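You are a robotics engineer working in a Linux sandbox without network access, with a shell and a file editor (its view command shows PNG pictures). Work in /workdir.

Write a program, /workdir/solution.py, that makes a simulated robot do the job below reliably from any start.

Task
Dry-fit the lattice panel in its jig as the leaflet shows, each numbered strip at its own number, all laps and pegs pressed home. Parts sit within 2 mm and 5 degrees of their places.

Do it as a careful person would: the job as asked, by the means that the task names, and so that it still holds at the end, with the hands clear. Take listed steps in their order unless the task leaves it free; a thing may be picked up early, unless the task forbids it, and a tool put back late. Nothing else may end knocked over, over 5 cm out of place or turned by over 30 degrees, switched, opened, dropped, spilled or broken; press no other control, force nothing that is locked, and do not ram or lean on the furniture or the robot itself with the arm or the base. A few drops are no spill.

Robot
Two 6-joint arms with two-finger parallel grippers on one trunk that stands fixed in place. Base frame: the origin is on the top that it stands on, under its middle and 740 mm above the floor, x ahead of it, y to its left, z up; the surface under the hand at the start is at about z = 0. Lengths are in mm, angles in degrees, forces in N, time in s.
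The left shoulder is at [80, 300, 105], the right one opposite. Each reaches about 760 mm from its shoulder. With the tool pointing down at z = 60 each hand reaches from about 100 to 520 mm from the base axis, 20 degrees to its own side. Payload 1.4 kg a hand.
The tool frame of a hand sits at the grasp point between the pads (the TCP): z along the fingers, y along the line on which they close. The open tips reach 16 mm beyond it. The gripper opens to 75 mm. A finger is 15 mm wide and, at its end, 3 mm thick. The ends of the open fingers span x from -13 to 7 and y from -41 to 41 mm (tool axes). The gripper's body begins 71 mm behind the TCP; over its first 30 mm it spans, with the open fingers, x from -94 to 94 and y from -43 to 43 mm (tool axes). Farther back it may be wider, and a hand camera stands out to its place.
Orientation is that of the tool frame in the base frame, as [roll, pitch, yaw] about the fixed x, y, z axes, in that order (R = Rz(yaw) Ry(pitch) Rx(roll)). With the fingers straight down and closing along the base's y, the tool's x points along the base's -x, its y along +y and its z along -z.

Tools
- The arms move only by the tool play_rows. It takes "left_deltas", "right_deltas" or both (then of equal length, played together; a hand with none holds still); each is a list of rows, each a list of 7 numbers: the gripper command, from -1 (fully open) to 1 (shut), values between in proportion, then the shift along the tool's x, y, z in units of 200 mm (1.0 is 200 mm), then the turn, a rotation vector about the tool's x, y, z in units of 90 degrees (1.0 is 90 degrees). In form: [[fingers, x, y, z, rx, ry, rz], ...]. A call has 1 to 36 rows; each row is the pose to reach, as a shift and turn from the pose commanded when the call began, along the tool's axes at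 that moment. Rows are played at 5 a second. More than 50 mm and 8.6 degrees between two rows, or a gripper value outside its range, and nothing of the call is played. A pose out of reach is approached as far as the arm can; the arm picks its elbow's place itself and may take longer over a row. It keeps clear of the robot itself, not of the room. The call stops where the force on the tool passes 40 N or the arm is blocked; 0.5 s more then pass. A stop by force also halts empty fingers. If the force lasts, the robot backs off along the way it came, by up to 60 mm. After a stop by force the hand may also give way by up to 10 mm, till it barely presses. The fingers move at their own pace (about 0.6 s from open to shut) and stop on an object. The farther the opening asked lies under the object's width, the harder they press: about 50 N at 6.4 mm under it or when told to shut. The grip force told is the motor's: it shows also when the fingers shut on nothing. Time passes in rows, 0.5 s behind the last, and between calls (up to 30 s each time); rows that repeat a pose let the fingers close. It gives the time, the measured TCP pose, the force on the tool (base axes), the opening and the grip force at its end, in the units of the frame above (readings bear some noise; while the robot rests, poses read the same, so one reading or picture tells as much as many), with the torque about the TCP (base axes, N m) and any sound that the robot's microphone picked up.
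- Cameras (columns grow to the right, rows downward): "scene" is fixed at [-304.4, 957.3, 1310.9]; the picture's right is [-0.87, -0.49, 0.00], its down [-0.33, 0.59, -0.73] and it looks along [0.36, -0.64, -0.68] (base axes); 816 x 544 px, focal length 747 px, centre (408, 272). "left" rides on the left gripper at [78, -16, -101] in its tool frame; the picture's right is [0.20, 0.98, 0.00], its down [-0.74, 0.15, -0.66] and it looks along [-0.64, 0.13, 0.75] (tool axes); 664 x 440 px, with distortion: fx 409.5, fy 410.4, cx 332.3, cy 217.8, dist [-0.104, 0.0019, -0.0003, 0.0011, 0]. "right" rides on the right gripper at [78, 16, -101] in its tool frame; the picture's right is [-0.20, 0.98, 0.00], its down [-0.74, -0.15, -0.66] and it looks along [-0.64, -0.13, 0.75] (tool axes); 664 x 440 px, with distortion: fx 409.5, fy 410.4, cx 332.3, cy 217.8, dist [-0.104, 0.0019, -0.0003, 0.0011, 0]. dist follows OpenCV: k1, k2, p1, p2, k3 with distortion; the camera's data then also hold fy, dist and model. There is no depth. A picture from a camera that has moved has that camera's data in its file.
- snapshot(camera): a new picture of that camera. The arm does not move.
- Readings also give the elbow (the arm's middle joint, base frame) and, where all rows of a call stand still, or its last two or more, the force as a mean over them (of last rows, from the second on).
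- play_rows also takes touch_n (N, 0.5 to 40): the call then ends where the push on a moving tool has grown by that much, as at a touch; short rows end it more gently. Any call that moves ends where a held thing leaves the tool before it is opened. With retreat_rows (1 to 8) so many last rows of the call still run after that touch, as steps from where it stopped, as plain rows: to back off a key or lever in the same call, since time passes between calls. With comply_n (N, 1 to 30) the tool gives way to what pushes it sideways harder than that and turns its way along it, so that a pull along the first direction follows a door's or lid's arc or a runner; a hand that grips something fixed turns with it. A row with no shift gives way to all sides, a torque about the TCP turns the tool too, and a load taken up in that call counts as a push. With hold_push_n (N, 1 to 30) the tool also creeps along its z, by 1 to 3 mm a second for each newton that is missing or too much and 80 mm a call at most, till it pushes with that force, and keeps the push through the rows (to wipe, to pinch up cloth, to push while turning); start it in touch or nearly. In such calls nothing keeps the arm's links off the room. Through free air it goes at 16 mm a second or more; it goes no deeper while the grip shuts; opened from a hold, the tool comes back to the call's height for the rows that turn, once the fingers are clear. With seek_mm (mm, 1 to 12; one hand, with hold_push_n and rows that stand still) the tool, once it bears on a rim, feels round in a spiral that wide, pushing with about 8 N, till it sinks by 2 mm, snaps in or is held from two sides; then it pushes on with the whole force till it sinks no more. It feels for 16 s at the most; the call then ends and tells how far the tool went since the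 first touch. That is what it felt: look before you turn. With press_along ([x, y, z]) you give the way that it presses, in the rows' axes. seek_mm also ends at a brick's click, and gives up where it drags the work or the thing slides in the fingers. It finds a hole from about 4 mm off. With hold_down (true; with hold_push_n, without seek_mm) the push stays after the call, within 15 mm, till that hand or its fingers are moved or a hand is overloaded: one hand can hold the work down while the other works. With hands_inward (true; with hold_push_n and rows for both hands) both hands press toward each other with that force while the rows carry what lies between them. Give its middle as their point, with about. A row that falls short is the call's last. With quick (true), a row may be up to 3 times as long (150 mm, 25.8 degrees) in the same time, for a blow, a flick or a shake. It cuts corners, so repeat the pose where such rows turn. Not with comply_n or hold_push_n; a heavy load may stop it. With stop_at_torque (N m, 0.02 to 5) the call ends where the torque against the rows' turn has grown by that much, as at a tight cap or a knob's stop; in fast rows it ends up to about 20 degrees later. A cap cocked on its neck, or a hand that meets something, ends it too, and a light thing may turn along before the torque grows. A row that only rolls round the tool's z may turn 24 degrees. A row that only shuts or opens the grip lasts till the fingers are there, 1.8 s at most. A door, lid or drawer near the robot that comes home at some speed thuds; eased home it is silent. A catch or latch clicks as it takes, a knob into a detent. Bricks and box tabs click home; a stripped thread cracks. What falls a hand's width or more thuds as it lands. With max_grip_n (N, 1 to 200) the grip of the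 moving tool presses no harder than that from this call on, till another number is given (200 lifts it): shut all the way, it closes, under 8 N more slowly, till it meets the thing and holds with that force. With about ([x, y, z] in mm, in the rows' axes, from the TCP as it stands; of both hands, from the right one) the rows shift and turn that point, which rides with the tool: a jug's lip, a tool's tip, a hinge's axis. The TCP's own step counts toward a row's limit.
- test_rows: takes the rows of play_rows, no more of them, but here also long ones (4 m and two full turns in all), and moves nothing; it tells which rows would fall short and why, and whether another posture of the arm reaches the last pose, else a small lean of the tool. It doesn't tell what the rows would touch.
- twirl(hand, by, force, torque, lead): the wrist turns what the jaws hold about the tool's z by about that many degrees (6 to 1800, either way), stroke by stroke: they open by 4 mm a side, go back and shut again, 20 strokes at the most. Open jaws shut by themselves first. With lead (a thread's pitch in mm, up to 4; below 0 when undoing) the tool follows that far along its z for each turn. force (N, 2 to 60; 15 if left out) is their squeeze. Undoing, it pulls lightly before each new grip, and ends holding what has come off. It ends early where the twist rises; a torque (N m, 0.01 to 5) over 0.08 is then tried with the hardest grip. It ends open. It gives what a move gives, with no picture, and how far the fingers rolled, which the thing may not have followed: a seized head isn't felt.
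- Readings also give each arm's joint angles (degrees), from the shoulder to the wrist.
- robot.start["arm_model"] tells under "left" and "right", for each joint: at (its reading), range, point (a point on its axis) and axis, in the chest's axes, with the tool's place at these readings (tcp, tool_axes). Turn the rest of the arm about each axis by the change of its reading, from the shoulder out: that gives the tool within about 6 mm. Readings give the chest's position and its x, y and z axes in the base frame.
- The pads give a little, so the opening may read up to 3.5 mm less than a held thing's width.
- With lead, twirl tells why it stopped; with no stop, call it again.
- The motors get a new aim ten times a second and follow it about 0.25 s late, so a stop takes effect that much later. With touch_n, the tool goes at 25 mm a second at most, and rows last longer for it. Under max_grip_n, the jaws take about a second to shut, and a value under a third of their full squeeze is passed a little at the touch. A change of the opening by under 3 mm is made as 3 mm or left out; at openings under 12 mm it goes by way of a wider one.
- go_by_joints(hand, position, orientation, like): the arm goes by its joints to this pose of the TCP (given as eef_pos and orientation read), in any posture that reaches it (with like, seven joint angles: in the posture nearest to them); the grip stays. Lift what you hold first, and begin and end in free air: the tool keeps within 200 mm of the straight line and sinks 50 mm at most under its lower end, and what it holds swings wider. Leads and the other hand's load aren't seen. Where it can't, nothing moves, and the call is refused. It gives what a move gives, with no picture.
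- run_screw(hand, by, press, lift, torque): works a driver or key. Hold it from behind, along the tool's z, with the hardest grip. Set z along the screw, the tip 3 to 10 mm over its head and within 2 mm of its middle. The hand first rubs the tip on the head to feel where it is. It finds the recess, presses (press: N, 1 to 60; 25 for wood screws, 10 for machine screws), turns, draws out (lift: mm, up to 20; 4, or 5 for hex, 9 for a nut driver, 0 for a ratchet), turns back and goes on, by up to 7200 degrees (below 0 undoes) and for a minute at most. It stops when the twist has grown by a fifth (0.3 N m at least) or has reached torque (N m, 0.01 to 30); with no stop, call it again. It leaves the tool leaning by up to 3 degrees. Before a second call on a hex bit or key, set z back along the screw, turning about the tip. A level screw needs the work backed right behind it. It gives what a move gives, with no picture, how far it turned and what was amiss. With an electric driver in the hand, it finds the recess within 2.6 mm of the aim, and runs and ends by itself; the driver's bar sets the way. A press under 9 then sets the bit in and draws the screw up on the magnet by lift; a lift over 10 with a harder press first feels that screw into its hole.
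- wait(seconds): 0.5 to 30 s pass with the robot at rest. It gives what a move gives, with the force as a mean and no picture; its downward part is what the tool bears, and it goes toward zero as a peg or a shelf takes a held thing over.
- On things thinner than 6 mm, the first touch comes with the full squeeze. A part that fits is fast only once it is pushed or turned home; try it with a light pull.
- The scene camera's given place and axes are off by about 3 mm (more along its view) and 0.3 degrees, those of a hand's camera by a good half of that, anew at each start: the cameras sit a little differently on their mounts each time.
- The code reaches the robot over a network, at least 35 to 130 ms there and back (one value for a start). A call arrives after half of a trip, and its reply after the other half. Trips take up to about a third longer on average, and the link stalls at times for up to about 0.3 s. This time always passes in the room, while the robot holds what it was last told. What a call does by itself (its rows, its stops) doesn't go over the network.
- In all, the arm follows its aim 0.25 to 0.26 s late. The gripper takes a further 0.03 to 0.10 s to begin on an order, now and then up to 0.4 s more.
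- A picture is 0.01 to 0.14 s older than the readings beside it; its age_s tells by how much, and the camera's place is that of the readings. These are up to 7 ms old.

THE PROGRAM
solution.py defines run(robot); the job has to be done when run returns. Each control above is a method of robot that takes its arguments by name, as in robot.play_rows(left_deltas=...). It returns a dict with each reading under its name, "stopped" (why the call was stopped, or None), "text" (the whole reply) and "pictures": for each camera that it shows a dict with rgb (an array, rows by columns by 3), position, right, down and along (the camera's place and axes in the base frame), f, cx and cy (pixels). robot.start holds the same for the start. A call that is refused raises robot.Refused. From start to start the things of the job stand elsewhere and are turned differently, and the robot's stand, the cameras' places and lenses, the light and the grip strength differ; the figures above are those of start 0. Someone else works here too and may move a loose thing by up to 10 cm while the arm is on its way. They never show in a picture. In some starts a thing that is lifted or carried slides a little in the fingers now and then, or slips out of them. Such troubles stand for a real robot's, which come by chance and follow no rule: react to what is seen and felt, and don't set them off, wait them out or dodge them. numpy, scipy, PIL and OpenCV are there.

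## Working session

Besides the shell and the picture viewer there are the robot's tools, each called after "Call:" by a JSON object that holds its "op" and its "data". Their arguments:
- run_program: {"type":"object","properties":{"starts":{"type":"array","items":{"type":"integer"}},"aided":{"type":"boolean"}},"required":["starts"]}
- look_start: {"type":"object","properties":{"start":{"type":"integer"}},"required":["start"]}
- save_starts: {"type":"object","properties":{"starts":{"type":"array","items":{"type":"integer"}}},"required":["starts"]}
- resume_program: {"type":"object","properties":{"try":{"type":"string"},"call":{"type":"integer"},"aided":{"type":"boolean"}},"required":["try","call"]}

Start 0 reads:
clock: 0.0
left_eef_pos: [393.6, 295.9, 115.2]
left_orientation: [-179.6, -1.7, 180.0]
left_contact_force: [0.0, -0.5, -0.3]
left_ft_torque: [0.04, -0.03, 0.03]
left_opening: 74.9
left_finger_force: 0.1
left_joint angles: [0.4, 25.3, 0.0, 76.1, 80.4, 89.6, 0.5]
left_elbow: [193.0, 299.0, 344.1]
right_eef_pos: [396.8, -296.2, 120.0]
right_orientation: [179.7, -1.9, 179.9]
right_contact_force: [0.1, -0.1, -0.3]
right_ft_torque: [-0.01, 0.0, 0.01]
right_opening: 74.9
right_finger_force: 0.1
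right_joint angles: [0.4, 26.3, 0.0, 73.6, 82.0, 89.7, 0.5]
right_elbow: [197.0, -299.1, 342.1]
chest position: [0.2, 0.2, 105.2]
chest axes: [[1.0, 0.0, 0.0], [0.0, 1.0, 0.0], [0.0, 0.0, 1.0]]
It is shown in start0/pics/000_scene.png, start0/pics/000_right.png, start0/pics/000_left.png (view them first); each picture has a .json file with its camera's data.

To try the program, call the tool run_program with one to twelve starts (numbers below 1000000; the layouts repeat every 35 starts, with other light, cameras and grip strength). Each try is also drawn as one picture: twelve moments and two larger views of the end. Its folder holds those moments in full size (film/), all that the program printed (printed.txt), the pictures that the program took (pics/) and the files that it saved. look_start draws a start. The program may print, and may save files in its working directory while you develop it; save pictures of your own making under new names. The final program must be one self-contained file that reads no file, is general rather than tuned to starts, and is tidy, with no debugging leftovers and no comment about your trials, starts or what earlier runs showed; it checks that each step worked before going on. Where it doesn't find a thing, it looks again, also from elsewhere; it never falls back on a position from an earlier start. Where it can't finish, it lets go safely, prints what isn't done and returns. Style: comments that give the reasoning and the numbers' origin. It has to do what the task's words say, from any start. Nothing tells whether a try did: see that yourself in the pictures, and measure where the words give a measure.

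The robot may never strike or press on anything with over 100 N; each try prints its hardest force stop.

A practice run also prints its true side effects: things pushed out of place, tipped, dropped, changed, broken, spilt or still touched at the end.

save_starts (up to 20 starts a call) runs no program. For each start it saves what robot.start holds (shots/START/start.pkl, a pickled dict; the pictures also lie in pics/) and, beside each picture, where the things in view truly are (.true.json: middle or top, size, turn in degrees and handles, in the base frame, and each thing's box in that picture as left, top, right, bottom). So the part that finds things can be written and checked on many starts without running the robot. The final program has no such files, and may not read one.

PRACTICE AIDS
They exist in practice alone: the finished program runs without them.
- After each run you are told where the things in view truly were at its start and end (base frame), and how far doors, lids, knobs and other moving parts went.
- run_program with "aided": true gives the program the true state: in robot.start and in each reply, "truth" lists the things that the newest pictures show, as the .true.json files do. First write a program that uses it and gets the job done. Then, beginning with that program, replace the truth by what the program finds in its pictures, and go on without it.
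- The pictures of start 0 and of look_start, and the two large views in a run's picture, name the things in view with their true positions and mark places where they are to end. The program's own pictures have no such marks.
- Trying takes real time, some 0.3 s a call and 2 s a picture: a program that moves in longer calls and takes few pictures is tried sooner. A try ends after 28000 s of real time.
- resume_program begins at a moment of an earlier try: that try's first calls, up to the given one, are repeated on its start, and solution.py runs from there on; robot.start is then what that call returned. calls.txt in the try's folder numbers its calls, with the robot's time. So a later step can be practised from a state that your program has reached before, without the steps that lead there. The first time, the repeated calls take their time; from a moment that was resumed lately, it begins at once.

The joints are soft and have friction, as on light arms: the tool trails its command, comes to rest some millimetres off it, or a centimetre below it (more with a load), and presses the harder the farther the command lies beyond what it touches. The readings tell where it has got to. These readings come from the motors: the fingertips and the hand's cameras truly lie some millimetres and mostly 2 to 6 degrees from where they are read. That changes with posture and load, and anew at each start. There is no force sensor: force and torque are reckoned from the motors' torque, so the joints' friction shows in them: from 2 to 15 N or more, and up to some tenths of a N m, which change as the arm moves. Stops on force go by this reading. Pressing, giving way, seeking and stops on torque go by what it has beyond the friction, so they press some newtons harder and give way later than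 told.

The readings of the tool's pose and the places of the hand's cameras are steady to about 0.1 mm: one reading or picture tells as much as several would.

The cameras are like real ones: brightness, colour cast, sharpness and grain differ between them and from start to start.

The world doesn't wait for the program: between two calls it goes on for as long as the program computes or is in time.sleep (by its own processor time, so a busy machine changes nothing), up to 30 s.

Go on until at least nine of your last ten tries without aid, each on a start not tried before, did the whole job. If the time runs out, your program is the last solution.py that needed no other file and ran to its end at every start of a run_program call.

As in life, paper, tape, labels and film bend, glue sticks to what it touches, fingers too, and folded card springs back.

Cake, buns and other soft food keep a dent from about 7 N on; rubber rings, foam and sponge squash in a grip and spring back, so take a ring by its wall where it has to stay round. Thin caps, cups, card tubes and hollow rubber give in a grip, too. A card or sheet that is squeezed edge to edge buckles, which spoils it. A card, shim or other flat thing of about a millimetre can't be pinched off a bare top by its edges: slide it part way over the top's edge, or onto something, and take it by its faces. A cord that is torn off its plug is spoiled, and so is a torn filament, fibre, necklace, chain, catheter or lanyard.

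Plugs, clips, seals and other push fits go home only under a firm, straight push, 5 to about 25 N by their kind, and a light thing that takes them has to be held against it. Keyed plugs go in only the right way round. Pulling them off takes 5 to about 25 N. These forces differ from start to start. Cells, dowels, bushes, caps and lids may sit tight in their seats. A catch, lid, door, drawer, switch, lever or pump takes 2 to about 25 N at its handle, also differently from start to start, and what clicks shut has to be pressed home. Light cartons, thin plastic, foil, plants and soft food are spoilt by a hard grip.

```bash
cd /workdir; ls -laR . | head -50; cat start0/pics/*.json; nproc; free -g; python3 -c "import cv2, scipy, numpy; print(cv2.__version__, scipy.__version__, numpy.__version__)"
```

```text
.:
total 16
drwxr-xr-x  4 agent agent 4096 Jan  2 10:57 .
drwxr-xr-x 22 root  root  4096 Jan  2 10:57 ..
drwxr-xr-x  2 agent agent 4096 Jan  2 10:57 pics
drwxr-xr-x  3 agent agent 4096 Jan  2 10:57 start0

./pics:
total 8
drwxr-xr-x 2 agent agent 4096 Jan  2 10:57 .
drwxr-xr-x 4 agent agent 4096 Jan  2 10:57 ..

./start0:
total 12
drwxr-xr-x 3 agent agent 4096 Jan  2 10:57 .
drwxr-xr-x 4 agent agent 4096 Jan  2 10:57 ..
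drwxr-xr-x 2 agent agent 4096 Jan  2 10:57 pics

./start0/pics:
total 1284
drwxr-xr-x 2 agent agent   4096 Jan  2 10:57 .
drwxr-xr-x 3 agent agent   4096 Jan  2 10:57 ..
-rw-r--r-- 1 agent agent    274 Jan  1  1970 000_left.json
-rw-r--r-- 1 agent agent 353066 Jan  1  1970 000_left.png
-rw-r--r-- 1 agent agent    276 Jan  1  1970 000_right.json
-rw-r--r-- 1 agent agent 405615 Jan  1  1970 000_right.png
-rw-r--r-- 1 agent agent    198 Jan  1  1970 000_scene.json
-rw-r--r-- 1 agent agent 528381 Jan  1  1970 000_scene.png
{"position": [318.2, 280.7, 219.2], "right": [-0.2032, 0.9791, -0.0016], "down": [0.7578, 0.1583, 0.6328], "along": [0.6199, 0.1274, -0.7742], "f": 409.5, "cx": 332.3, "cy": 217.8, "fy": 410.4, "dist": [-0.104, 0.0019, -0.0003, 0.0011, 0], "model": "radial", "age_s": 0.023}{"position": [321.9, -280.3, 224.2], "right": [0.2053, 0.9787, -0.0025], "down": [0.7589, -0.1575, 0.6319], "along": [0.6181, -0.1316, -0.7751], "f": 409.5, "cx": 332.3, "cy": 217.8, "fy": 410.4, "dist": [-0.104, 0.0019, -0.0003, 0.0011, 0], "model": "radial", "age_s": 0.038}{"position": [-304.4, 957.3, 1310.9], "right": [-0.8708, -0.4917, 0.0], "down": [-0.3347, 0.5927, -0.7326], "along": [0.3603, -0.6379, -0.6806], "f": 747.3, "cx": 408.0, "cy": 272.0, "age_s": 0.069}2
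               total        used        free      shared  buff/cache   available
Mem:               3           0           3           0           0           3
Swap:              0           0           0
4.12.0 1.16.1 2.3.5
```

View /workdir/start0/pics/000_scene.png

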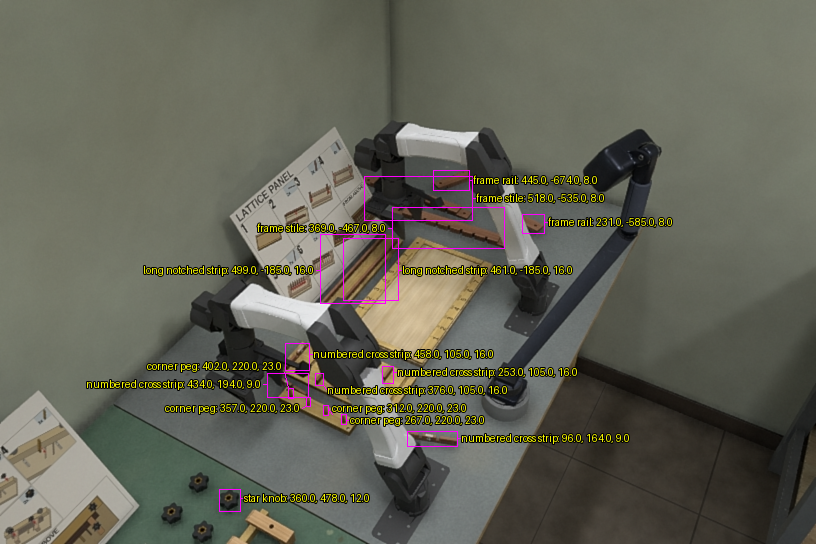

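View /workdir/start0/pics/000_right.png

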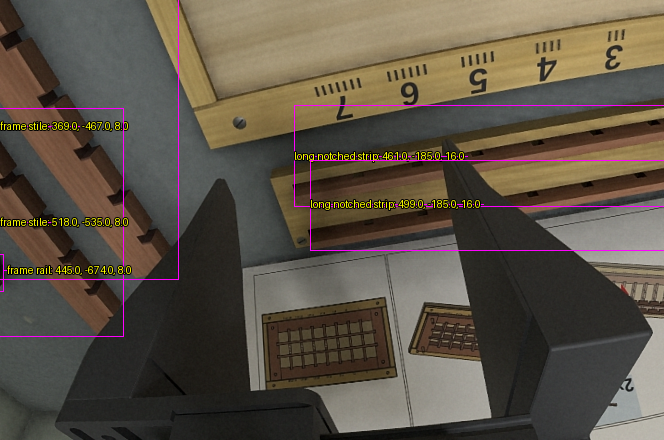

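View /workdir/start0/pics/000_left.png

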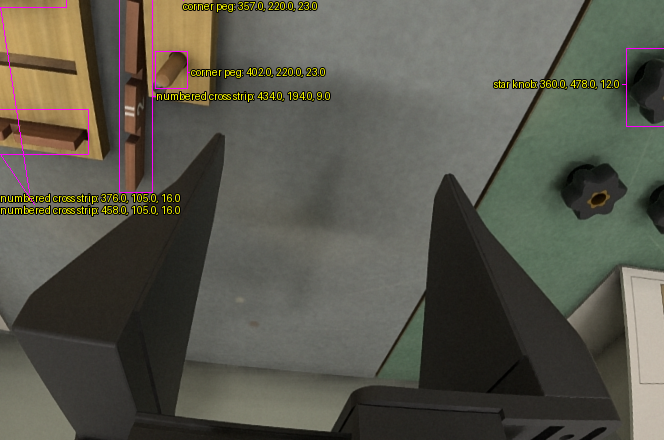

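Call:
{"op": "save_starts", "data": {"starts": [0,1,2,3,4,5,6,7,8,9,10,11,12,13,14,15,16,17,18,19]}}

```text
shots/0: start.pkl, pics/000_scene.true.json, pics/000_right.true.json, pics/000_left.true.json
shots/1: start.pkl, pics/000_scene.true.json, pics/000_right.true.json, pics/000_left.true.json
shots/2: start.pkl, pics/000_scene.true.json, pics/000_right.true.json, pics/000_left.true.json
shots/3: start.pkl, pics/000_scene.true.json, pics/000_right.true.json, pics/000_left.true.json
shots/4: start.pkl, pics/000_scene.true.json, pics/000_right.true.json, pics/000_left.true.json
shots/5: start.pkl, pics/000_scene.true.json, pics/000_right.true.json, pics/000_left.true.json
shots/6: start.pkl, pics/000_scene.true.json, pics/000_right.true.json, pics/000_left.true.json
shots/7: start.pkl, pics/000_scene.true.json, pics/000_right.true.json, pics/000_left.true.json
shots/8: start.pkl, pics/000_scene.true.json, pics/000_right.true.json, pics/000_left.true.json
shots/9: start.pkl, pics/000_scene.true.json, pics/000_right.true.json, pics/000_left.true.json
shots/10: start.pkl, pics/000_scene.true.json, pics/000_right.true.json, pics/000_left.true.json
shots/11: start.pkl, pics/000_scene.true.json, pics/000_right.true.json, pics/000_left.true.json
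shots/12: start.pkl, pics/000_scene.true.json, pics/000_right.true.json, pics/000_left.true.json
shots/13: start.pkl, pics/000_scene.true.json, pics/000_right.true.json, pics/000_left.true.json
shots/14: start.pkl, pics/000_scene.true.json, pics/000_right.true.json, pics/000_left.true.json
shots/15: start.pkl, pics/000_scene.true.json, pics/000_right.true.json, pics/000_left.true.json
shots/16: start.pkl, pics/000_scene.true.json, pics/000_right.true.json, pics/000_left.true.json
shots/17: start.pkl, pics/000_scene.true.json, pics/000_right.true.json, pics/000_left.true.json
shots/18: start.pkl, pics/000_scene.true.json, pics/000_right.true.json, pics/000_left.true.json
shots/19: start.pkl, pics/000_scene.true.json, pics/000_right.true.json, pics/000_left.true.json
```

Call:
{"op": "save_starts", "data": {"starts": [20,21,22,23,24,25,26,27,28,29,30,31,32,33,34]}}

```text
shots/20: start.pkl, pics/000_scene.true.json, pics/000_right.true.json, pics/000_left.true.json
shots/21: start.pkl, pics/000_scene.true.json, pics/000_right.true.json, pics/000_left.true.json
shots/22: start.pkl, pics/000_scene.true.json, pics/000_right.true.json, pics/000_left.true.json
shots/23: start.pkl, pics/000_scene.true.json, pics/000_right.true.json, pics/000_left.true.json
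shots/24: start.pkl, pics/000_scene.true.json, pics/000_right.true.json, pics/000_left.true.json
shots/25: start.pkl, pics/000_scene.true.json, pics/000_right.true.json, pics/000_left.true.json
shots/26: start.pkl, pics/000_scene.true.json, pics/000_right.true.json, pics/000_left.true.json
shots/27: start.pkl, pics/000_scene.true.json, pics/000_right.true.json, pics/000_left.true.json
shots/28: start.pkl, pics/000_scene.true.json, pics/000_right.true.json, pics/000_left.true.json
shots/29: start.pkl, pics/000_scene.true.json, pics/000_right.true.json, pics/000_left.true.json
shots/30: start.pkl, pics/000_scene.true.json, pics/000_right.true.json, pics/000_left.true.json
shots/31: start.pkl, pics/000_scene.true.json, pics/000_right.true.json, pics/000_left.true.json
shots/32: start.pkl, pics/000_scene.true.json, pics/000_right.true.json, pics/000_left.true.json
shots/33: start.pkl, pics/000_scene.true.json, pics/000_right.true.json, pics/000_left.true.json
shots/34: start.pkl, pics/000_scene.true.json, pics/000_right.true.json, pics/000_left.true.json
```

```bash
cd /workdir; ls -la shots/0 shots/0/pics; cat shots/0/pics/000_scene.true.json; echo; python3 -c "
import pickle,pprint
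d=pickle.load(open('shots/0/start.pkl','rb'))
for k,v in d.items():
    if k=='pictures':
        for c,p in v.items(): print(c,{a:(b if a!='rgb' else b.shape) for a,b in p.items()})
    else: print(k); pprint.pprint(v,width=200)
"
```

```text
shots/0:
total 3032
drwxr-xr-x  3 agent agent    4096 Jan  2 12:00 .
drwxr-xr-x 37 agent agent    4096 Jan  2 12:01 ..
drwxr-xr-x  2 agent agent    4096 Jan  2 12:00 pics
-rw-r--r--  1 agent agent 3089532 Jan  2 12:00 start.pkl

shots/0/pics:
total 1320
drwxr-xr-x 2 agent agent   4096 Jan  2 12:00 .
drwxr-xr-x 3 agent agent   4096 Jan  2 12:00 ..
-rw-r--r-- 1 agent agent    274 Jan  1  1970 000_left.json
-rw-r--r-- 1 agent agent 362280 Jan  1  1970 000_left.png
-rw-r--r-- 1 agent agent   2427 Jan  1  1970 000_left.true.json
-rw-r--r-- 1 agent agent    276 Jan  1  1970 000_right.json
-rw-r--r-- 1 agent agent 420955 Jan  1  1970 000_right.png
-rw-r--r-- 1 agent agent   2404 Jan  1  1970 000_right.true.json
-rw-r--r-- 1 agent agent    198 Jan  1  1970 000_scene.json
-rw-r--r-- 1 agent agent 530511 Jan  1  1970 000_scene.png
-rw-r--r-- 1 agent agent   2725 Jan  1  1970 000_scene.true.json
{"time_s": 0.0, "things": [{"name": "frame stile", "centre": [369.0, -467.0, 8.0], "size": [346.0, 32.0, 16.0], "yaw": 3.0, "tilt": 0, "foot_top_z": [0.0, 16.0], "box": [392, 207, 504, 248]}, {"name": "frame rail", "centre": [231.0, -585.0, 8.0], "size": [166.0, 32.0, 16.0], "yaw": 168.0, "tilt": 0, "foot_top_z": [0.0, 16.0], "box": [522, 214, 544, 233]}, {"name": "frame stile", "centre": [518.0, -535.0, 8.0], "size": [346.0, 32.0, 16.0], "yaw": 0.0, "tilt": 0, "foot_top_z": [0.0, 16.0], "box": [364, 176, 472, 220]}, {"name": "frame rail", "centre": [445.0, -674.0, 8.0], "size": [166.0, 32.0, 16.0], "yaw": -120.0, "tilt": 0, "foot_top_z": [0.0, 16.0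], "box": [433, 170, 469, 190]}, {"name": "numbered cross strip", "centre": [96.0, 164.0, 9.0], "size": [115.0, 6.0, 18.0], "yaw": 19.0, "tilt": 0, "foot_top_z": [0.0, 18.0], "box": [407, 431, 457, 446]}, {"name": "numbered cross strip", "centre": [253.0, 105.0, 16.0], "size": [115.0, 6.0, 18.0], "yaw": -90.0, "tilt": 0, "foot_top_z": [7.0, 25.0], "box": [382, 366, 393, 383]}, {"name": "numbered cross strip", "centre": [376.0, 105.0, 16.0], "size": [115.0, 6.0, 18.0], "yaw": -90.0, "tilt": 0, "foot_top_z": [7.0, 25.0], "box": [315, 373, 323, 385]}, {"name": "numbered cross strip", "centre": [434.0, 194.0, 9.0], "size": [115.0, 6.0, 18.0], "yaw": 174.0, "tilt": 0, "foot_top_z": [0.0, 18.0], "box": [267, 373, 308, 397]}, {"name": "numbered cross strip", "centre": [458.0, 105.0, 16.0], "size": [115.0, 6.0, 18.0], "yaw": -90.0, "tilt": 0, "foot_top_z": [7.0, 25.0], "box": [285, 343, 309, 370]}, {"name": "long notched strip", "centre": [461.0, -185.0, 16.0], "size": [295.0, 6.0, 18.0], "yaw": -90.0, "tilt": 0, "foot_top_z": [7.0, 25.0], "box": [343, 238, 398, 300]}, {"name": "long notched strip", "centre": [499.0, -185.0, 16.0], "size": [295.0, 6.0, 18.0], "yaw": -90.0, "tilt": 0, "foot_top_z": [7.0, 25.0], "box": [320, 234, 385, 303]}, {"name": "corner peg", "centre": [267.0, 220.0, 23.0], "size": [8.0, 8.0, 35.0], "yaw": -90.0, "tilt": 0, "foot_top_z": [5.0, 40.0], "box": [341, 414, 346, 424]}, {"name": "corner peg", "centre": [312.0, 220.0, 23.0], "size": [8.0, 8.0, 35.0], "yaw": -90.0, "tilt": 0, "foot_top_z": [5.0, 40.0], "box": [323, 405, 328, 415]}, {"name": "corner peg", "centre": [357.0, 220.0, 23.0], "size": [8.0, 8.0, 35.0], "yaw": -90.0, "tilt": 0, "foot_top_z": [5.0, 40.0], "box": [306, 397, 310, 406]}, {"name": "corner peg", "centre": [402.0, 220.0, 23.0], "size":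 [8.0, 8.0, 35.0], "yaw": -90.0, "tilt": 0, "foot_top_z": [5.0, 40.0], "box": [288, 388, 293, 398]}, {"name": "star knob", "centre": [360.0, 478.0, 12.0], "size": [35.0, 40.0, 24.0], "yaw": -90.0, "tilt": 0, "foot_top_z": [0.0, 24.0], "box": [219, 489, 240, 511]}]}
stopped
None
text
('clock: 0.0\n'
 'left_eef_pos: [393.6, 295.9, 115.2]\n'
 'left_orientation: [-179.6, -1.7, 180.0]\n'
 'left_contact_force: [0.0, -0.5, -0.3]\n'
 'left_ft_torque: [0.04, -0.03, 0.03]\n'
 'left_opening: 74.9\n'
 'left_finger_force: 0.1\n'
 'left_joint angles: [0.4, 25.3, 0.0, 76.1, 80.4, 89.6, 0.5]\n'
 'left_elbow: [193.0, 299.0, 344.1]\n'
 'right_eef_pos: [396.8, -296.2, 120.0]\n'
 'right_orientation: [179.7, -1.9, 179.9]\n'
 'right_contact_force: [0.1, -0.1, -0.3]\n'
 'right_ft_torque: [-0.01, 0.0, 0.01]\n'
 'right_opening: 74.9\n'
 'right_finger_force: 0.1\n'
 'right_joint angles: [0.4, 26.3, 0.0, 73.6, 82.0, 89.7, 0.5]\n'
 'right_elbow: [197.0, -299.1, 342.1]\n'
 'chest position: [0.2, 0.2, 105.2]\n'
 'chest axes: [[1.0, 0.0, 0.0], [0.0, 1.0, 0.0], [0.0, 0.0, 1.0]]')
clock
0.0
left_eef_pos
[393.6, 295.9, 115.2]
left_orientation
[-179.6, -1.7, 180.0]
left_contact_force
[0.0, -0.5, -0.3]
left_ft_torque
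[0.04, -0.03, 0.03]
left_opening
74.9
left_finger_force
0.1
left_joint angles
[0.4, 25.3, 0.0, 76.1, 80.4, 89.6, 0.5]
left_elbow
[193.0, 299.0, 344.1]
right_eef_pos
[396.8, -296.2, 120.0]
right_orientation
[179.7, -1.9, 179.9]
right_contact_force
[0.1, -0.1, -0.3]
right_ft_torque
[-0.01, 0.0, 0.01]
right_opening
74.9
right_finger_force
0.1
right_joint angles
[0.4, 26.3, 0.0, 73.6, 82.0, 89.7, 0.5]
right_elbow
[197.0, -299.1, 342.1]
chest position
[0.2, 0.2, 105.2]
chest axes
[[1.0, 0.0, 0.0], [0.0, 1.0, 0.0], [0.0, 0.0, 1.0]]
scene {'position': array([-304.4,  957.3, 1310.9]), 'right': array([-0.8708, -0.4917,  0.    ]), 'down': array([-0.3347,  0.5927, -0.7326]), 'along': array([ 0.3603, -0.6379, -0.6806]), 'f': 747.3, 'cx': 408.0, 'cy': 272.0, 'age_s': 0.069, 'rgb': (544, 816, 3)}
right {'position': array([ 321.9, -280.3,  224.2]), 'right': array([ 0.2053,  0.9787, -0.0025]), 'down': array([ 0.7589, -0.1575,  0.6319]), 'along': array([ 0.6181, -0.1316, -0.7751]), 'f': 409.5, 'cx': 332.3, 'cy': 217.8, 'fy': 410.4, 'dist': array([-0.104 ,  0.0019, -0.0003,  0.0011,  0.    ]), 'model': 'radial', 'age_s': 0.038, 'rgb': (440, 664, 3)}
left {'position': array([318.2, 280.7, 219.2]), 'right': array([-0.2032,  0.9791, -0.0016]), 'down': array([0.7578, 0.1583, 0.6328]), 'along': array([ 0.6199,  0.1274, -0.7742]), 'f': 409.5, 'cx': 332.3, 'cy': 217.8, 'fy': 410.4, 'dist': array([-0.104 ,  0.0019, -0.0003,  0.0011,  0.    ]), 'model': 'radial', 'age_s': 0.023, 'rgb': (440, 664, 3)}
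arm_model
{'left': {'at': [0.45, 25.29, 0.0, 76.08, 80.36, 89.61, 0.49],
          'axis': [[0.0, 0.0, -1.0], [0.0078, 1.0, 0.0], [0.0, 0.0, 0.0], [0.0078, 1.0, 0.0], [0.0078, 1.0, 0.0], [0.9995, -0.0078, -0.0301], [0.0302, 0.0065, 0.9995]],
          'point': [[60.0, 300.0, -40.9], [80.0, 299.8, 0.0], [80.0, 299.8, 0.0], [192.8, 298.9, 238.7], [444.8, 297.0, 249.3], [482.0, 296.7, 174.1], [441.5, 296.8, 140.0]],
          'range': [[-148.0, 173.0], [-88.0, 118.0], [0.0, 0.0], [2.0, 175.0], [-88.0, 88.0], [2.0, 178.0], [-118.0, 118.0]],
          'slides': [False, False, False, False, False, False, False],
          'tcp': [393.5, 295.9, 10.4],
          'tool_axes': [[-0.9995, -0.0009, 0.0302], [-0.0011, 1.0, -0.0065], [-0.0302, -0.0065, -0.9995]]},
 'right': {'at': [0.44, 26.3, 0.0, 73.56, 81.99, 89.68, 0.53],
           'axis': [[0.0, 0.0, 1.0], [-0.0078, 1.0, 0.0], [0.0, 0.0, 0.0], [-0.0078, 1.0, 0.0], [-0.0078, 1.0, 0.0], [-0.9995, -0.0077, 0.0322], [-0.0323, 0.0054, -0.9995]],
           'point': [[60.0, -300.0, -40.9], [80.0, -299.8, 0.0], [80.0, -299.8, 0.0], [197.0, -298.9, 236.7], [448.6, -297.0, 253.9], [485.7, -296.7, 178.6], [445.1, -296.8, 144.6]],
           'range': [[-148.0, 173.0], [-88.0, 118.0], [0.0, 0.0], [2.0, 175.0], [-88.0, 88.0], [2.0, 178.0], [-118.0, 118.0]],
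           'slides': [False, False, False, False, False, False, False],
           'tcp': [396.9, -296.0, 15.1],
           'tool_axes': [[-0.9995, 0.0016, 0.0323], [0.0017, 1.0, 0.0054], [-0.0323, 0.0054, -0.9995]]}}
```

```bash
cd /workdir; mkdir -p tmp; python3 -c "
import cv2,numpy as np
ims=[cv2.resize(cv2.imread(f'shots/{i}/pics/000_scene.png'),None,fx=1,fy=1) for i in range(6)]
cv2.imwrite('tmp/a.png',np.vstack([np.hstack(ims[0:2]),np.hstack(ims[2:4]),np.hstack(ims[4:6])]))
im=cv2.imread('shots/0/pics/000_scene.png')[110:470,200:600]
cv2.imwrite('tmp/b.png',cv2.resize(im,None,fx=3.5,fy=3.5,interpolation=cv2.INTER_CUBIC))
"
```

```text
(no output)
```

View /workdir/tmp/a.png

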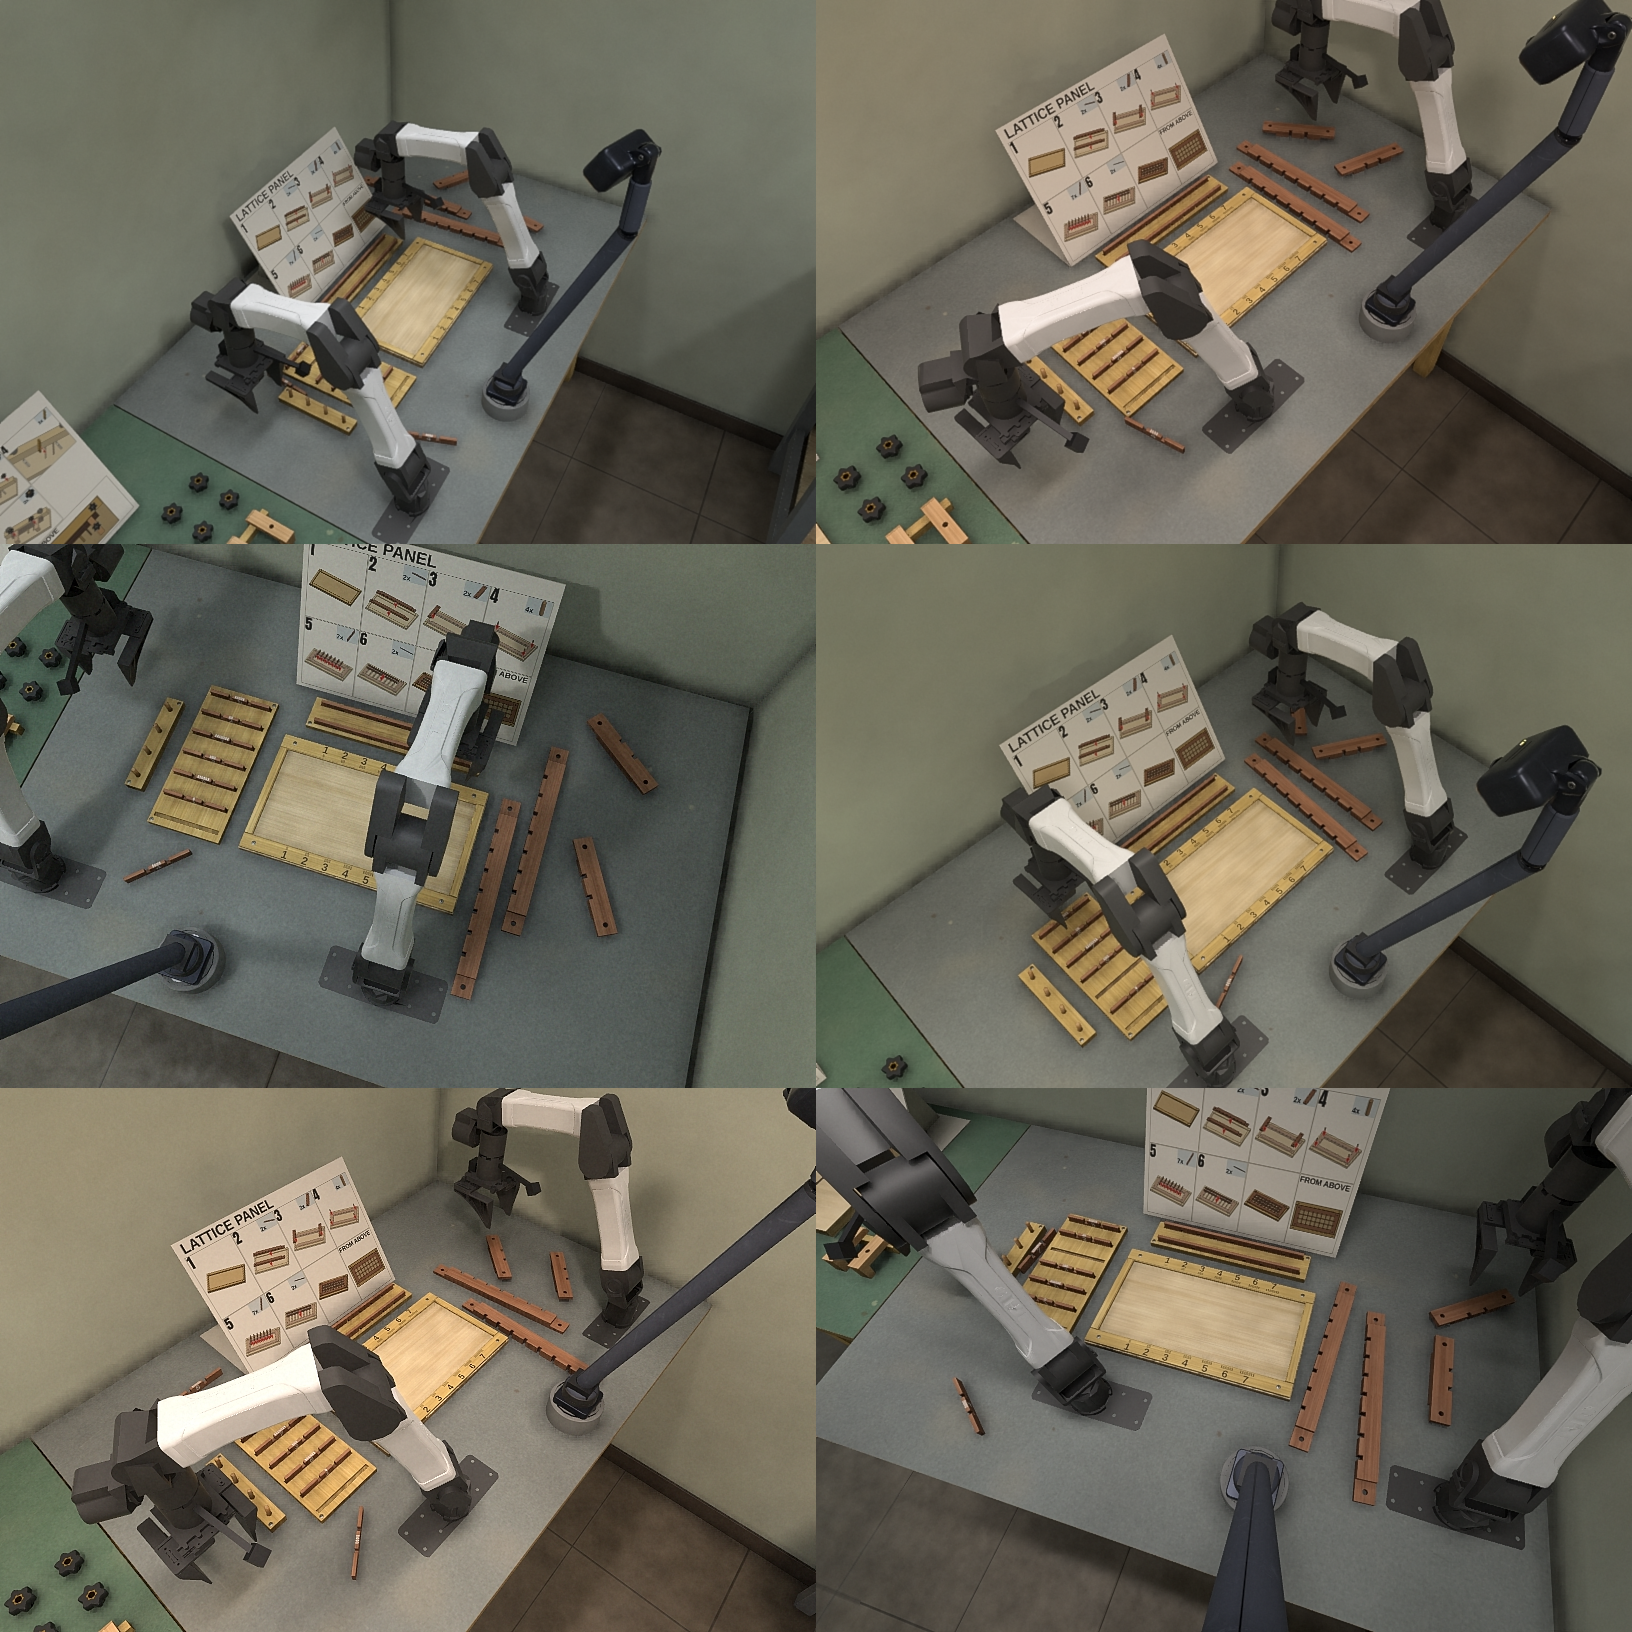

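View /workdir/tmp/b.png

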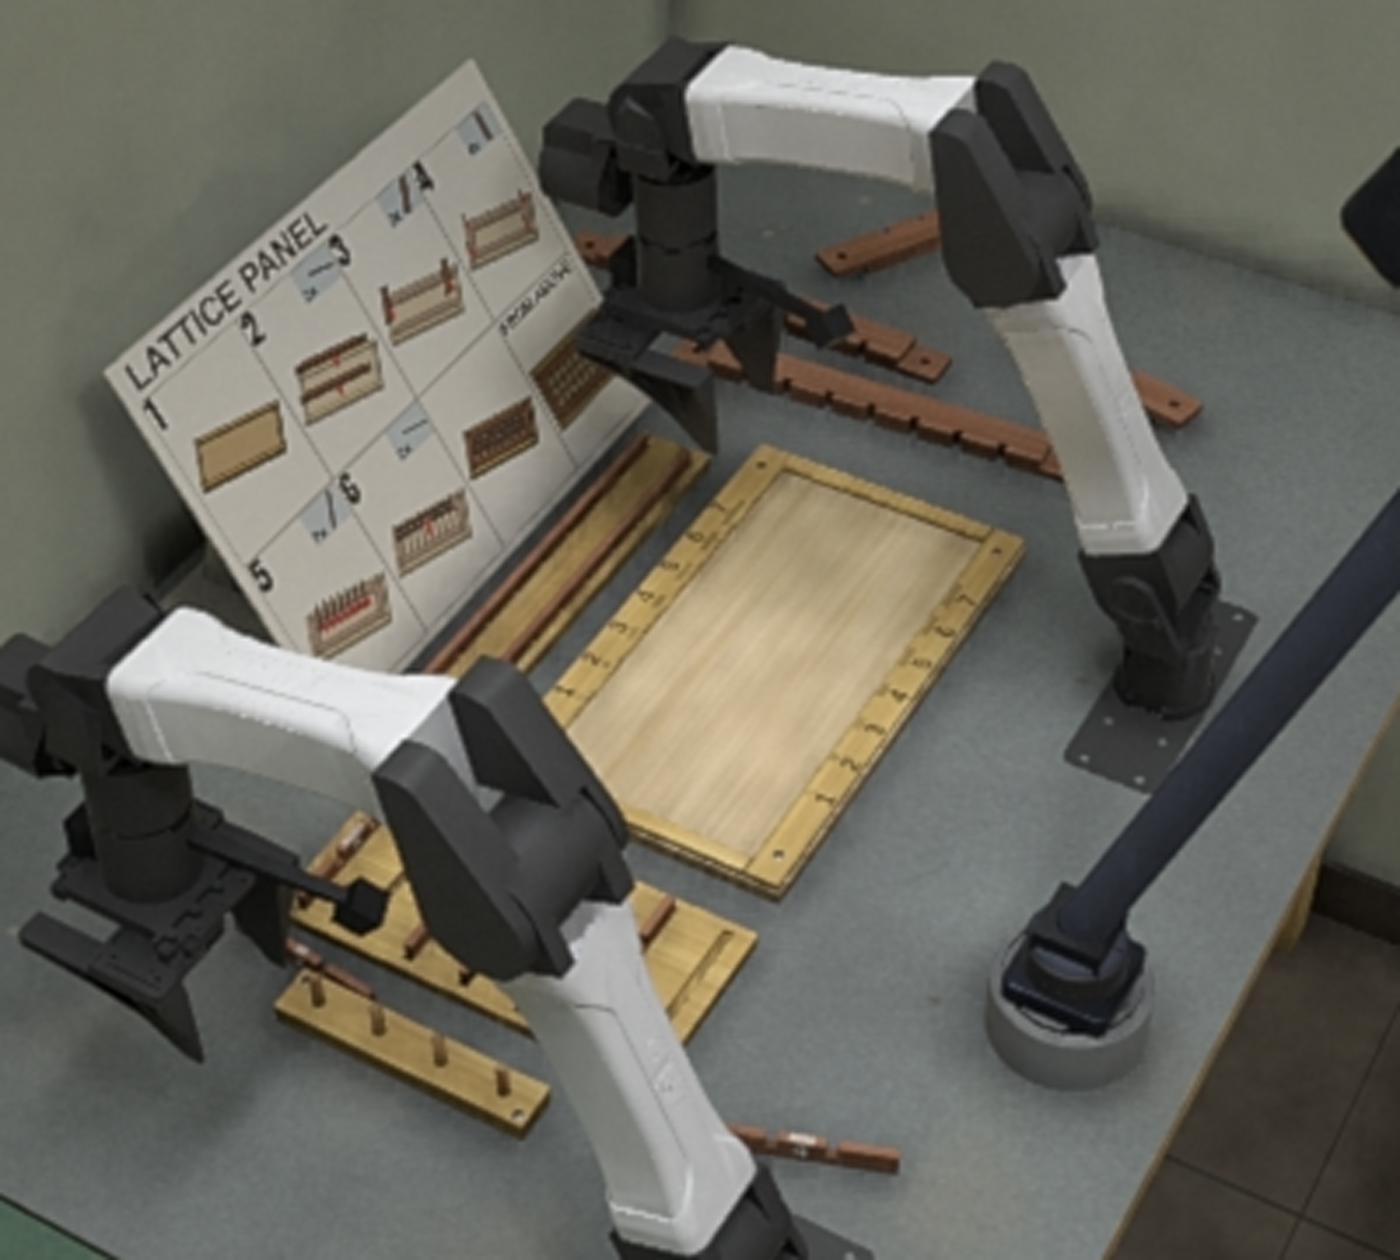

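```bash
cd /workdir; python3 -c "
import json,pickle
for s in range(35):
    d=pickle.load(open(f'shots/{s}/start.pkl','rb'))
    th={}
    for c in ['scene','left','right']:
        for t in json.load(open(f'shots/{s}/pics/000_{c}.true.json'))['things']:
            th[(t['name'],tuple(t['centre']))]=t
    print('==',s,'L',d['left_eef_pos'],'R',d['right_eef_pos'],'cam',d['pictures']['scene']['position'],d['pictures']['scene']['f'], d['chest position'])
    by={}
    for (n,c),t in sorted(th.items()):
        by.setdefault(n,[]).append('(%d,%d,%d|%d%s)'%(*c,t['yaw'],'' if t['tilt']==0 else ' T%d'%t['tilt']))
    for n,v in by.items():
        if n in('star knob',): continue
        print('   ',n,' '.join(v))
" > tmp/truth.txt; head -120 tmp/truth.txt
```

```text
== 0 L [393.6, 295.9, 115.2] R [396.8, -296.2, 120.0] cam [-304.4  957.3 1310.9] 747.3 [0.2, 0.2, 105.2]
    corner peg (267,220,23|-90) (312,220,23|-90) (357,220,23|-90) (402,220,23|-90)
    frame rail (231,-585,8|168) (445,-674,8|-120)
    frame stile (369,-467,8|3) (518,-535,8|0)
    long notched strip (461,-185,16|-90) (499,-185,16|-90)
    numbered cross strip (96,164,9|19) (253,105,16|-90) (376,105,16|-90) (434,194,9|174) (458,105,16|-90)
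== 1 L [215.8, 614.3, 111.7] R [396.8, -296.0, 119.9] cam [-339.8  800.7 1146.6] 747.3 [-0.0, 0.2, 105.1]
    corner peg (267,520,23|-90) (312,520,23|-90) (357,520,23|-90)
    frame rail (284,-330,8|71) (463,-299,8|35)
    frame stile (321,-109,8|-1) (358,-179,8|2)
    long notched strip (461,115,16|-90) (499,115,16|-90)
    numbered cross strip (139,462,9|-165) (253,405,16|-90) (294,405,16|-90) (335,405,16|-90) (376,405,16|-90) (417,405,16|-90) (458,405,16|-90)
== 2 L [394.7, 295.9, 114.4] R [396.9, -295.7, 120.1] cam [ -54.2 -382.7 1136.7] 698.0 [0.1, 0.0, 104.9]
    corner peg (267,220,23|-90) (312,220,23|-90) (357,220,23|-90)
    frame rail (316,-583,8|27) (567,-577,8|-131)
    frame stile (250,-419,8|1) (372,-472,8|0)
    long notched strip (461,-185,16|-90) (499,-185,16|-90)
    numbered cross strip (128,120,9|-46) (253,105,16|-90) (294,105,16|-90) (335,105,16|-90) (376,105,16|-90) (417,105,16|-90) (458,105,16|-90)
== 3 L [395.8, 295.7, 114.9] R [397.0, -296.2, 120.1] cam [-238.4  571.  1255.3] 747.3 [0.0, -0.1, 104.9]
    corner peg (267,420,23|-90) (312,420,23|-90) (357,420,23|-90)
    frame rail (352,-410,8|60) (513,-419,8|-45)
    frame stile (321,-219,8|-5) (346,-291,8|-2)
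    long notched strip (461,15,16|-90) (499,15,16|-90)
    numbered cross strip (147,181,9|-69) (253,305,16|-90) (310,222,9|6) (335,305,16|-90) (376,305,16|-90) (417,305,16|-90) (458,305,16|-90)
== 4 L [205.9, 621.9, 113.2] R [396.5, -295.5, 120.7] cam [-175.6  674.   869. ] 547.8 [0.1, -0.4, 105.0]
    corner peg (267,520,23|-90) (312,520,23|-90) (357,520,23|-90)
    frame rail (228,-333,8|129) (381,-292,8|137)
    frame stile (170,-106,8|-2) (298,-176,8|-176)
    long notched strip (461,115,16|-90) (499,115,16|-90)
    numbered cross strip (126,455,9|129) (253,405,16|-90) (294,405,16|-90) (335,405,16|-90) (376,405,16|-90) (417,405,16|-90) (590,442,9|-89)
== 5 L [189.0, 627.8, 112.5] R [398.2, -295.7, 119.7] cam [-100.4   18.2  624.3] 390.4 [0.1, 0.1, 105.0]
    corner peg (217,570,23|-90) (262,570,23|-90) (307,570,23|-90)
    frame rail (263,-264,8|-179) (429,-311,8|126)
    frame stile (195,-154,8|4) (247,-68,8|-4)
    long notched strip (411,165,16|-90) (449,165,16|-90)
    numbered cross strip (-18,485,9|52) (203,455,16|-90) (244,455,16|-90) (285,455,16|-90) (315,538,9|173) (367,455,16|-90) (408,455,16|-90)
== 6 L [395.3, 295.7, 120.6] R [305.0, -296.6, 125.7] cam [-594.   841.3 1480.8] 747.3 [-0.0, 0.0, 104.8]
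    frame rail (121,-664,8|-22)
    frame stile (188,-460,8|4) (241,-563,8|-4)
    leaflet (474,-235,133|-90)
    long notched strip (311,-235,16|-90) (349,-235,16|-90)
    numbered cross strip (-132,-62,9|142) (103,55,16|-90) (144,55,16|-90) (185,55,16|-90) (226,55,16|-90) (267,55,16|-90) (308,55,16|-90)
== 7 L [396.2, 295.8, 115.3] R [397.8, -295.9, 119.7] cam [-180.3 -452.6 1449.7] 747.3 [0.0, 0.2, 104.9]
    corner peg (267,320,23|-90) (312,320,23|-90) (357,320,23|-90)
    frame rail (332,-590,8|175) (343,-499,8|-19)
    frame stile (340,-384,8|-1) (360,-330,8|0)
    long notched strip (461,-85,16|-90) (499,-85,16|-90)
    numbered cross strip (26,84,9|-15) (253,205,16|-90) (294,205,16|-90) (335,205,16|-90) (376,205,16|-90) (417,205,16|-90) (557,299,9|-79)
== 8 L [398.2, 296.0, 114.3] R [396.9, -295.9, 120.3] cam [-283.8  945.8 1414.7] 747.3 [-0.0, -0.2, 105.0]
    corner peg (217,270,23|-90) (262,270,23|-90) (307,270,23|-90) (352,270,23|-90)
    frame rail (524,-549,8|165)
    frame stile (192,-451,8|0) (438,-391,8|0)
    long notched strip (386,-74,9|86) (449,-135,16|-90)
    numbered cross strip (34,98,9|143) (203,155,16|-90) (244,155,16|-90) (299,78,9|-5) (326,155,16|-90) (367,155,16|-90) (408,155,16|-90)
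== 9 L [396.3, 295.7, 128.2] R [399.7, -295.9, 126.4] cam [-251.2  583.6 1239.2] 674.4 [0.0, 0.2, 105.2]
    corner peg (267,420,23|-90) (312,420,23|-90) (357,420,23|-90)
    frame rail (412,-441,8|91) (606,-389,8|135)
    frame stile (281,-224,8|-7) (324,-303,8|-2)
    long notched strip (461,15,16|-90) (499,15,16|-90)
    numbered cross strip (165,407,9|95) (253,305,16|-90) (294,305,16|-90) (335,305,16|-90) (376,305,16|-90) (417,305,16|-90) (458,305,16|-90)
== 10 L [398.8, 296.1, 121.0] R [396.8, -296.0, 120.4] cam [  16.9  -70.8 1132.3] 747.3 [0.1, -0.2, 105.0]
    corner peg (267,270,23|-90) (312,270,23|-90) (357,270,23|-90)
    frame rail (117,-448,8|63) (483,-491,8|-3)
    frame stile (392,-610,8|-16) (482,-410,8|-9)
    long notched strip (461,-135,16|-90) (499,-135,16|-90)
    numbered cross strip (171,262,9|-133) (253,155,16|-90) (294,155,16|-90) (335,155,16|-90) (376,155,16|-90) (417,155,16|-90) (458,155,16|-90)
== 11 L [397.2, 295.9, 111.0] R [304.5, -295.8, 126.1] cam [-259.6  591.   708.1] 666.7 [0.0, 0.0, 104.9]
    corner peg (117,170,23|-90) (162,170,23|-90) (207,170,23|-90)
    frame rail (99,-692,8|39) (316,-683,8|4)
    frame stile (98,-491,8|0) (210,-546,8|0)
    long notched strip (283,-274,9|89) (349,-235,16|-90)
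    numbered cross strip (-101,6,9|-60) (26,158,9|162) (144,55,16|-90) (185,55,16|-90) (226,55,16|-90) (267,55,16|-90) (308,55,16|-90)
== 12 L [398.2, 296.0, 120.4] R [397.5, -295.9, 119.6] cam [-387.7  735.8  917.3] 747.3 [-0.0, -0.0, 105.1]
    corner peg (267,320,23|-90) (312,320,23|-90) (357,320,23|-90)
    frame rail (277,-533,8|113) (415,-542,8|48)
    frame stile (279,-376,8|180) (337,-310,8|0)
    long notched strip (461,-85,16|-90) (499,-85,16|-90)
    numbered cross strip (212,205,16|-90) (253,205,16|-90) (294,205,16|-90) (335,205,16|-90) (376,205,16|-90) (417,205,16|-90) (458,205,16|-90)
== 13 L [396.9, 295.7, 114.8] R [397.2, -295.8, 119.9] cam [-506.  1346.  1588.1] 747.3 [-0.1, 0.0, 105.0]
    corner peg (357,270,23|-90) (402,270,23|-90)
    frame rail (423,-602,8|179) (464,-503,8|6)
    frame stile (360,-446,8|0) (410,-390,8|1)
    long notched strip (461,-135,16|-90) (499,-135,16|-90)
    numbered cross strip (170,123,9|-95) (253,155,16|-90) (294,155,16|-90) (335,155,16|-90) (376,155,16|-90) (417,155,16|-90) (458,155,16|-90)
== 14 L [396.9, 295.7, 109.2] R [396.5, -295.7, 124.2] cam [-509.4  859.5 1256.1] 747.3 [-0.0, -0.0, 105.0]
    corner peg (217,270,23|-90) (262,270,23|-90) (307,270,23|-90) (352,270,23|-90)
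    frame rail (527,-487,8|-176)
    frame stile (270,-378,8|-1) (281,-432,8|0)
    long notched strip (411,-135,16|-90) (449,-135,16|-90)
    numbered cross strip (62,143,9|-165) (203,155,16|-90) (244,155,16|-90) (285,155,16|-90) (326,155,16|-90) (367,155,16|-90) (408,155,16|-90)
== 15 L [393.6, 296.0, 117.3] R [395.1, -295.9, 122.6] cam [-1022.5  1292.4  1283.5] 747.3 [0.1, 0.1, 105.0]
    corner peg (357,220,23|-90) (402,220,23|-90)
    frame rail (263,-540,8|-12) (575,-532,8|32)
    frame stile (208,-639,8|-174) (282,-453,8|-3)
    long notched strip (461,-185,16|-90) (499,-185,16|-90)
    numbered cross strip (161,75,9|-58) (253,105,16|-90) (294,105,16|-90) (335,105,16|-90) (376,105,16|-90) (417,105,16|-90) (458,105,16|-90)
== 16 L [397.3, 295.4, 115.3] R [396.9, -296.0, 120.9] cam [  53.2 -378.1 1134. ] 582.5 [-0.0, -0.0, 105.0]
    corner peg (267,220,23|-90) (312,220,23|-90) (357,220,23|-90)
    frame rail (85,-571,8|8) (329,-622,8|-62)
    frame stile (251,-428,8|6) (360,-496,8|0)
    long notched strip (461,-185,16|-90) (499,-185,16|-90)
    numbered cross strip (83,63,9|-98) (253,105,16|-90) (294,105,16|-90) (335,105,16|-90) (379,187,9|171) (417,105,16|-90) (458,105,16|-90)
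== 17 L [396.6, 295.9, 114.9] R [396.7, -296.0, 120.3] cam [ -46.9 -643.2 1042.1] 685.4 [0.1, -0.3, 105.0]
    corner peg (267,220,23|-90) (312,220,23|-90) (357,220,23|-90)
    frame rail (365,-610,8|176) (625,-604,8|72)
    frame stile (345,-492,8|-2) (369,-429,8|179)
    long notched strip (461,-185,16|-90) (499,-185,16|-90)
    numbered cross strip (142,160,9|-158) (253,105,16|-90) (294,105,16|-90) (335,105,16|-90) (376,105,16|-90) (417,105,16|-90) (458,105,16|-90)
== 18 L [398.0, 295.6, 116.3] R [396.3, -295.7, 121.2] cam [-164.5  913.5  962.8] 690.6 [-0.1, -0.1, 105.1]
    corner peg (267,320,23|-90) (312,320,23|-90) (357,320,23|-90)
    frame rail (248,-535,8|4) (599,-550,8|9)
    frame stile (323,-437,8|2) (328,-333,8|2)
    long notched strip (461,-85,16|-90) (499,-85,16|-90)
    numbered cross strip (161,311,9|-74) (253,205,16|-90) (294,205,16|-90) (335,205,16|-90) (376,205,16|-90) (417,205,16|-90) (458,205,16|-90)
== 19 L [395.6, 295.6, 114.8] R [396.2, -296.3, 120.6] cam [-249.2  375.2  846. ] 536.4 [-0.1, -0.0, 104.9]
    corner peg (217,170,23|-90) (262,170,23|-90) (307,170,23|-90)
    frame rail (95,-698,8|-57) (430,-678,8|80)
    frame stile (234,-476,8|8) (351,-555,8|-2)
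    long notched strip (411,-235,16|-90) (449,-235,16|-90)
    numbered cross strip (59,113,9|154) (203,55,16|-90) (244,55,16|-90) (285,55,16|-90) (326,55,16|-90) (367,55,16|-90) (408,55,16|-90)
```

Call:
{"op": "look_start", "data": {"start": 5}}

```text
clock: 0.0
left_eef_pos: [189.0, 627.8, 112.5]
left_orientation: [179.7, 0.0, -179.7]
left_contact_force: [0.5, -0.4, 0.6]
left_ft_torque: [-0.03, 0.0, -0.04]
left_opening: 75.1
left_finger_force: 0.0
left_joint angles: [-62.2, 21.7, 0.0, 81.6, 76.5, 90.1, -61.9]
left_elbow: [115.1, 403.8, 350.0]
right_eef_pos: [398.2, -295.7, 119.7]
right_orientation: [179.6, -1.5, 179.9]
right_contact_force: [-0.1, 0.6, -0.2]
right_ft_torque: [0.01, -0.02, -0.01]
right_opening: 75.1
right_finger_force: 0.1
right_joint angles: [0.5, 26.2, 0.0, 73.7, 81.6, 89.6, 0.6]
right_elbow: [196.9, -299.1, 342.0]
chest position: [0.1, 0.1, 105.0]
chest axes: [[1.0, 0.0, 0.0], [0.0, 1.0, 0.0], [0.0, 0.0, 1.0]]
head pan, tilt: [16.9, 63.7]
pictures: runs/003_start5/pics/000_scene.png, runs/003_start5/pics/000_right.png, runs/003_start5/pics/000_left.png
```

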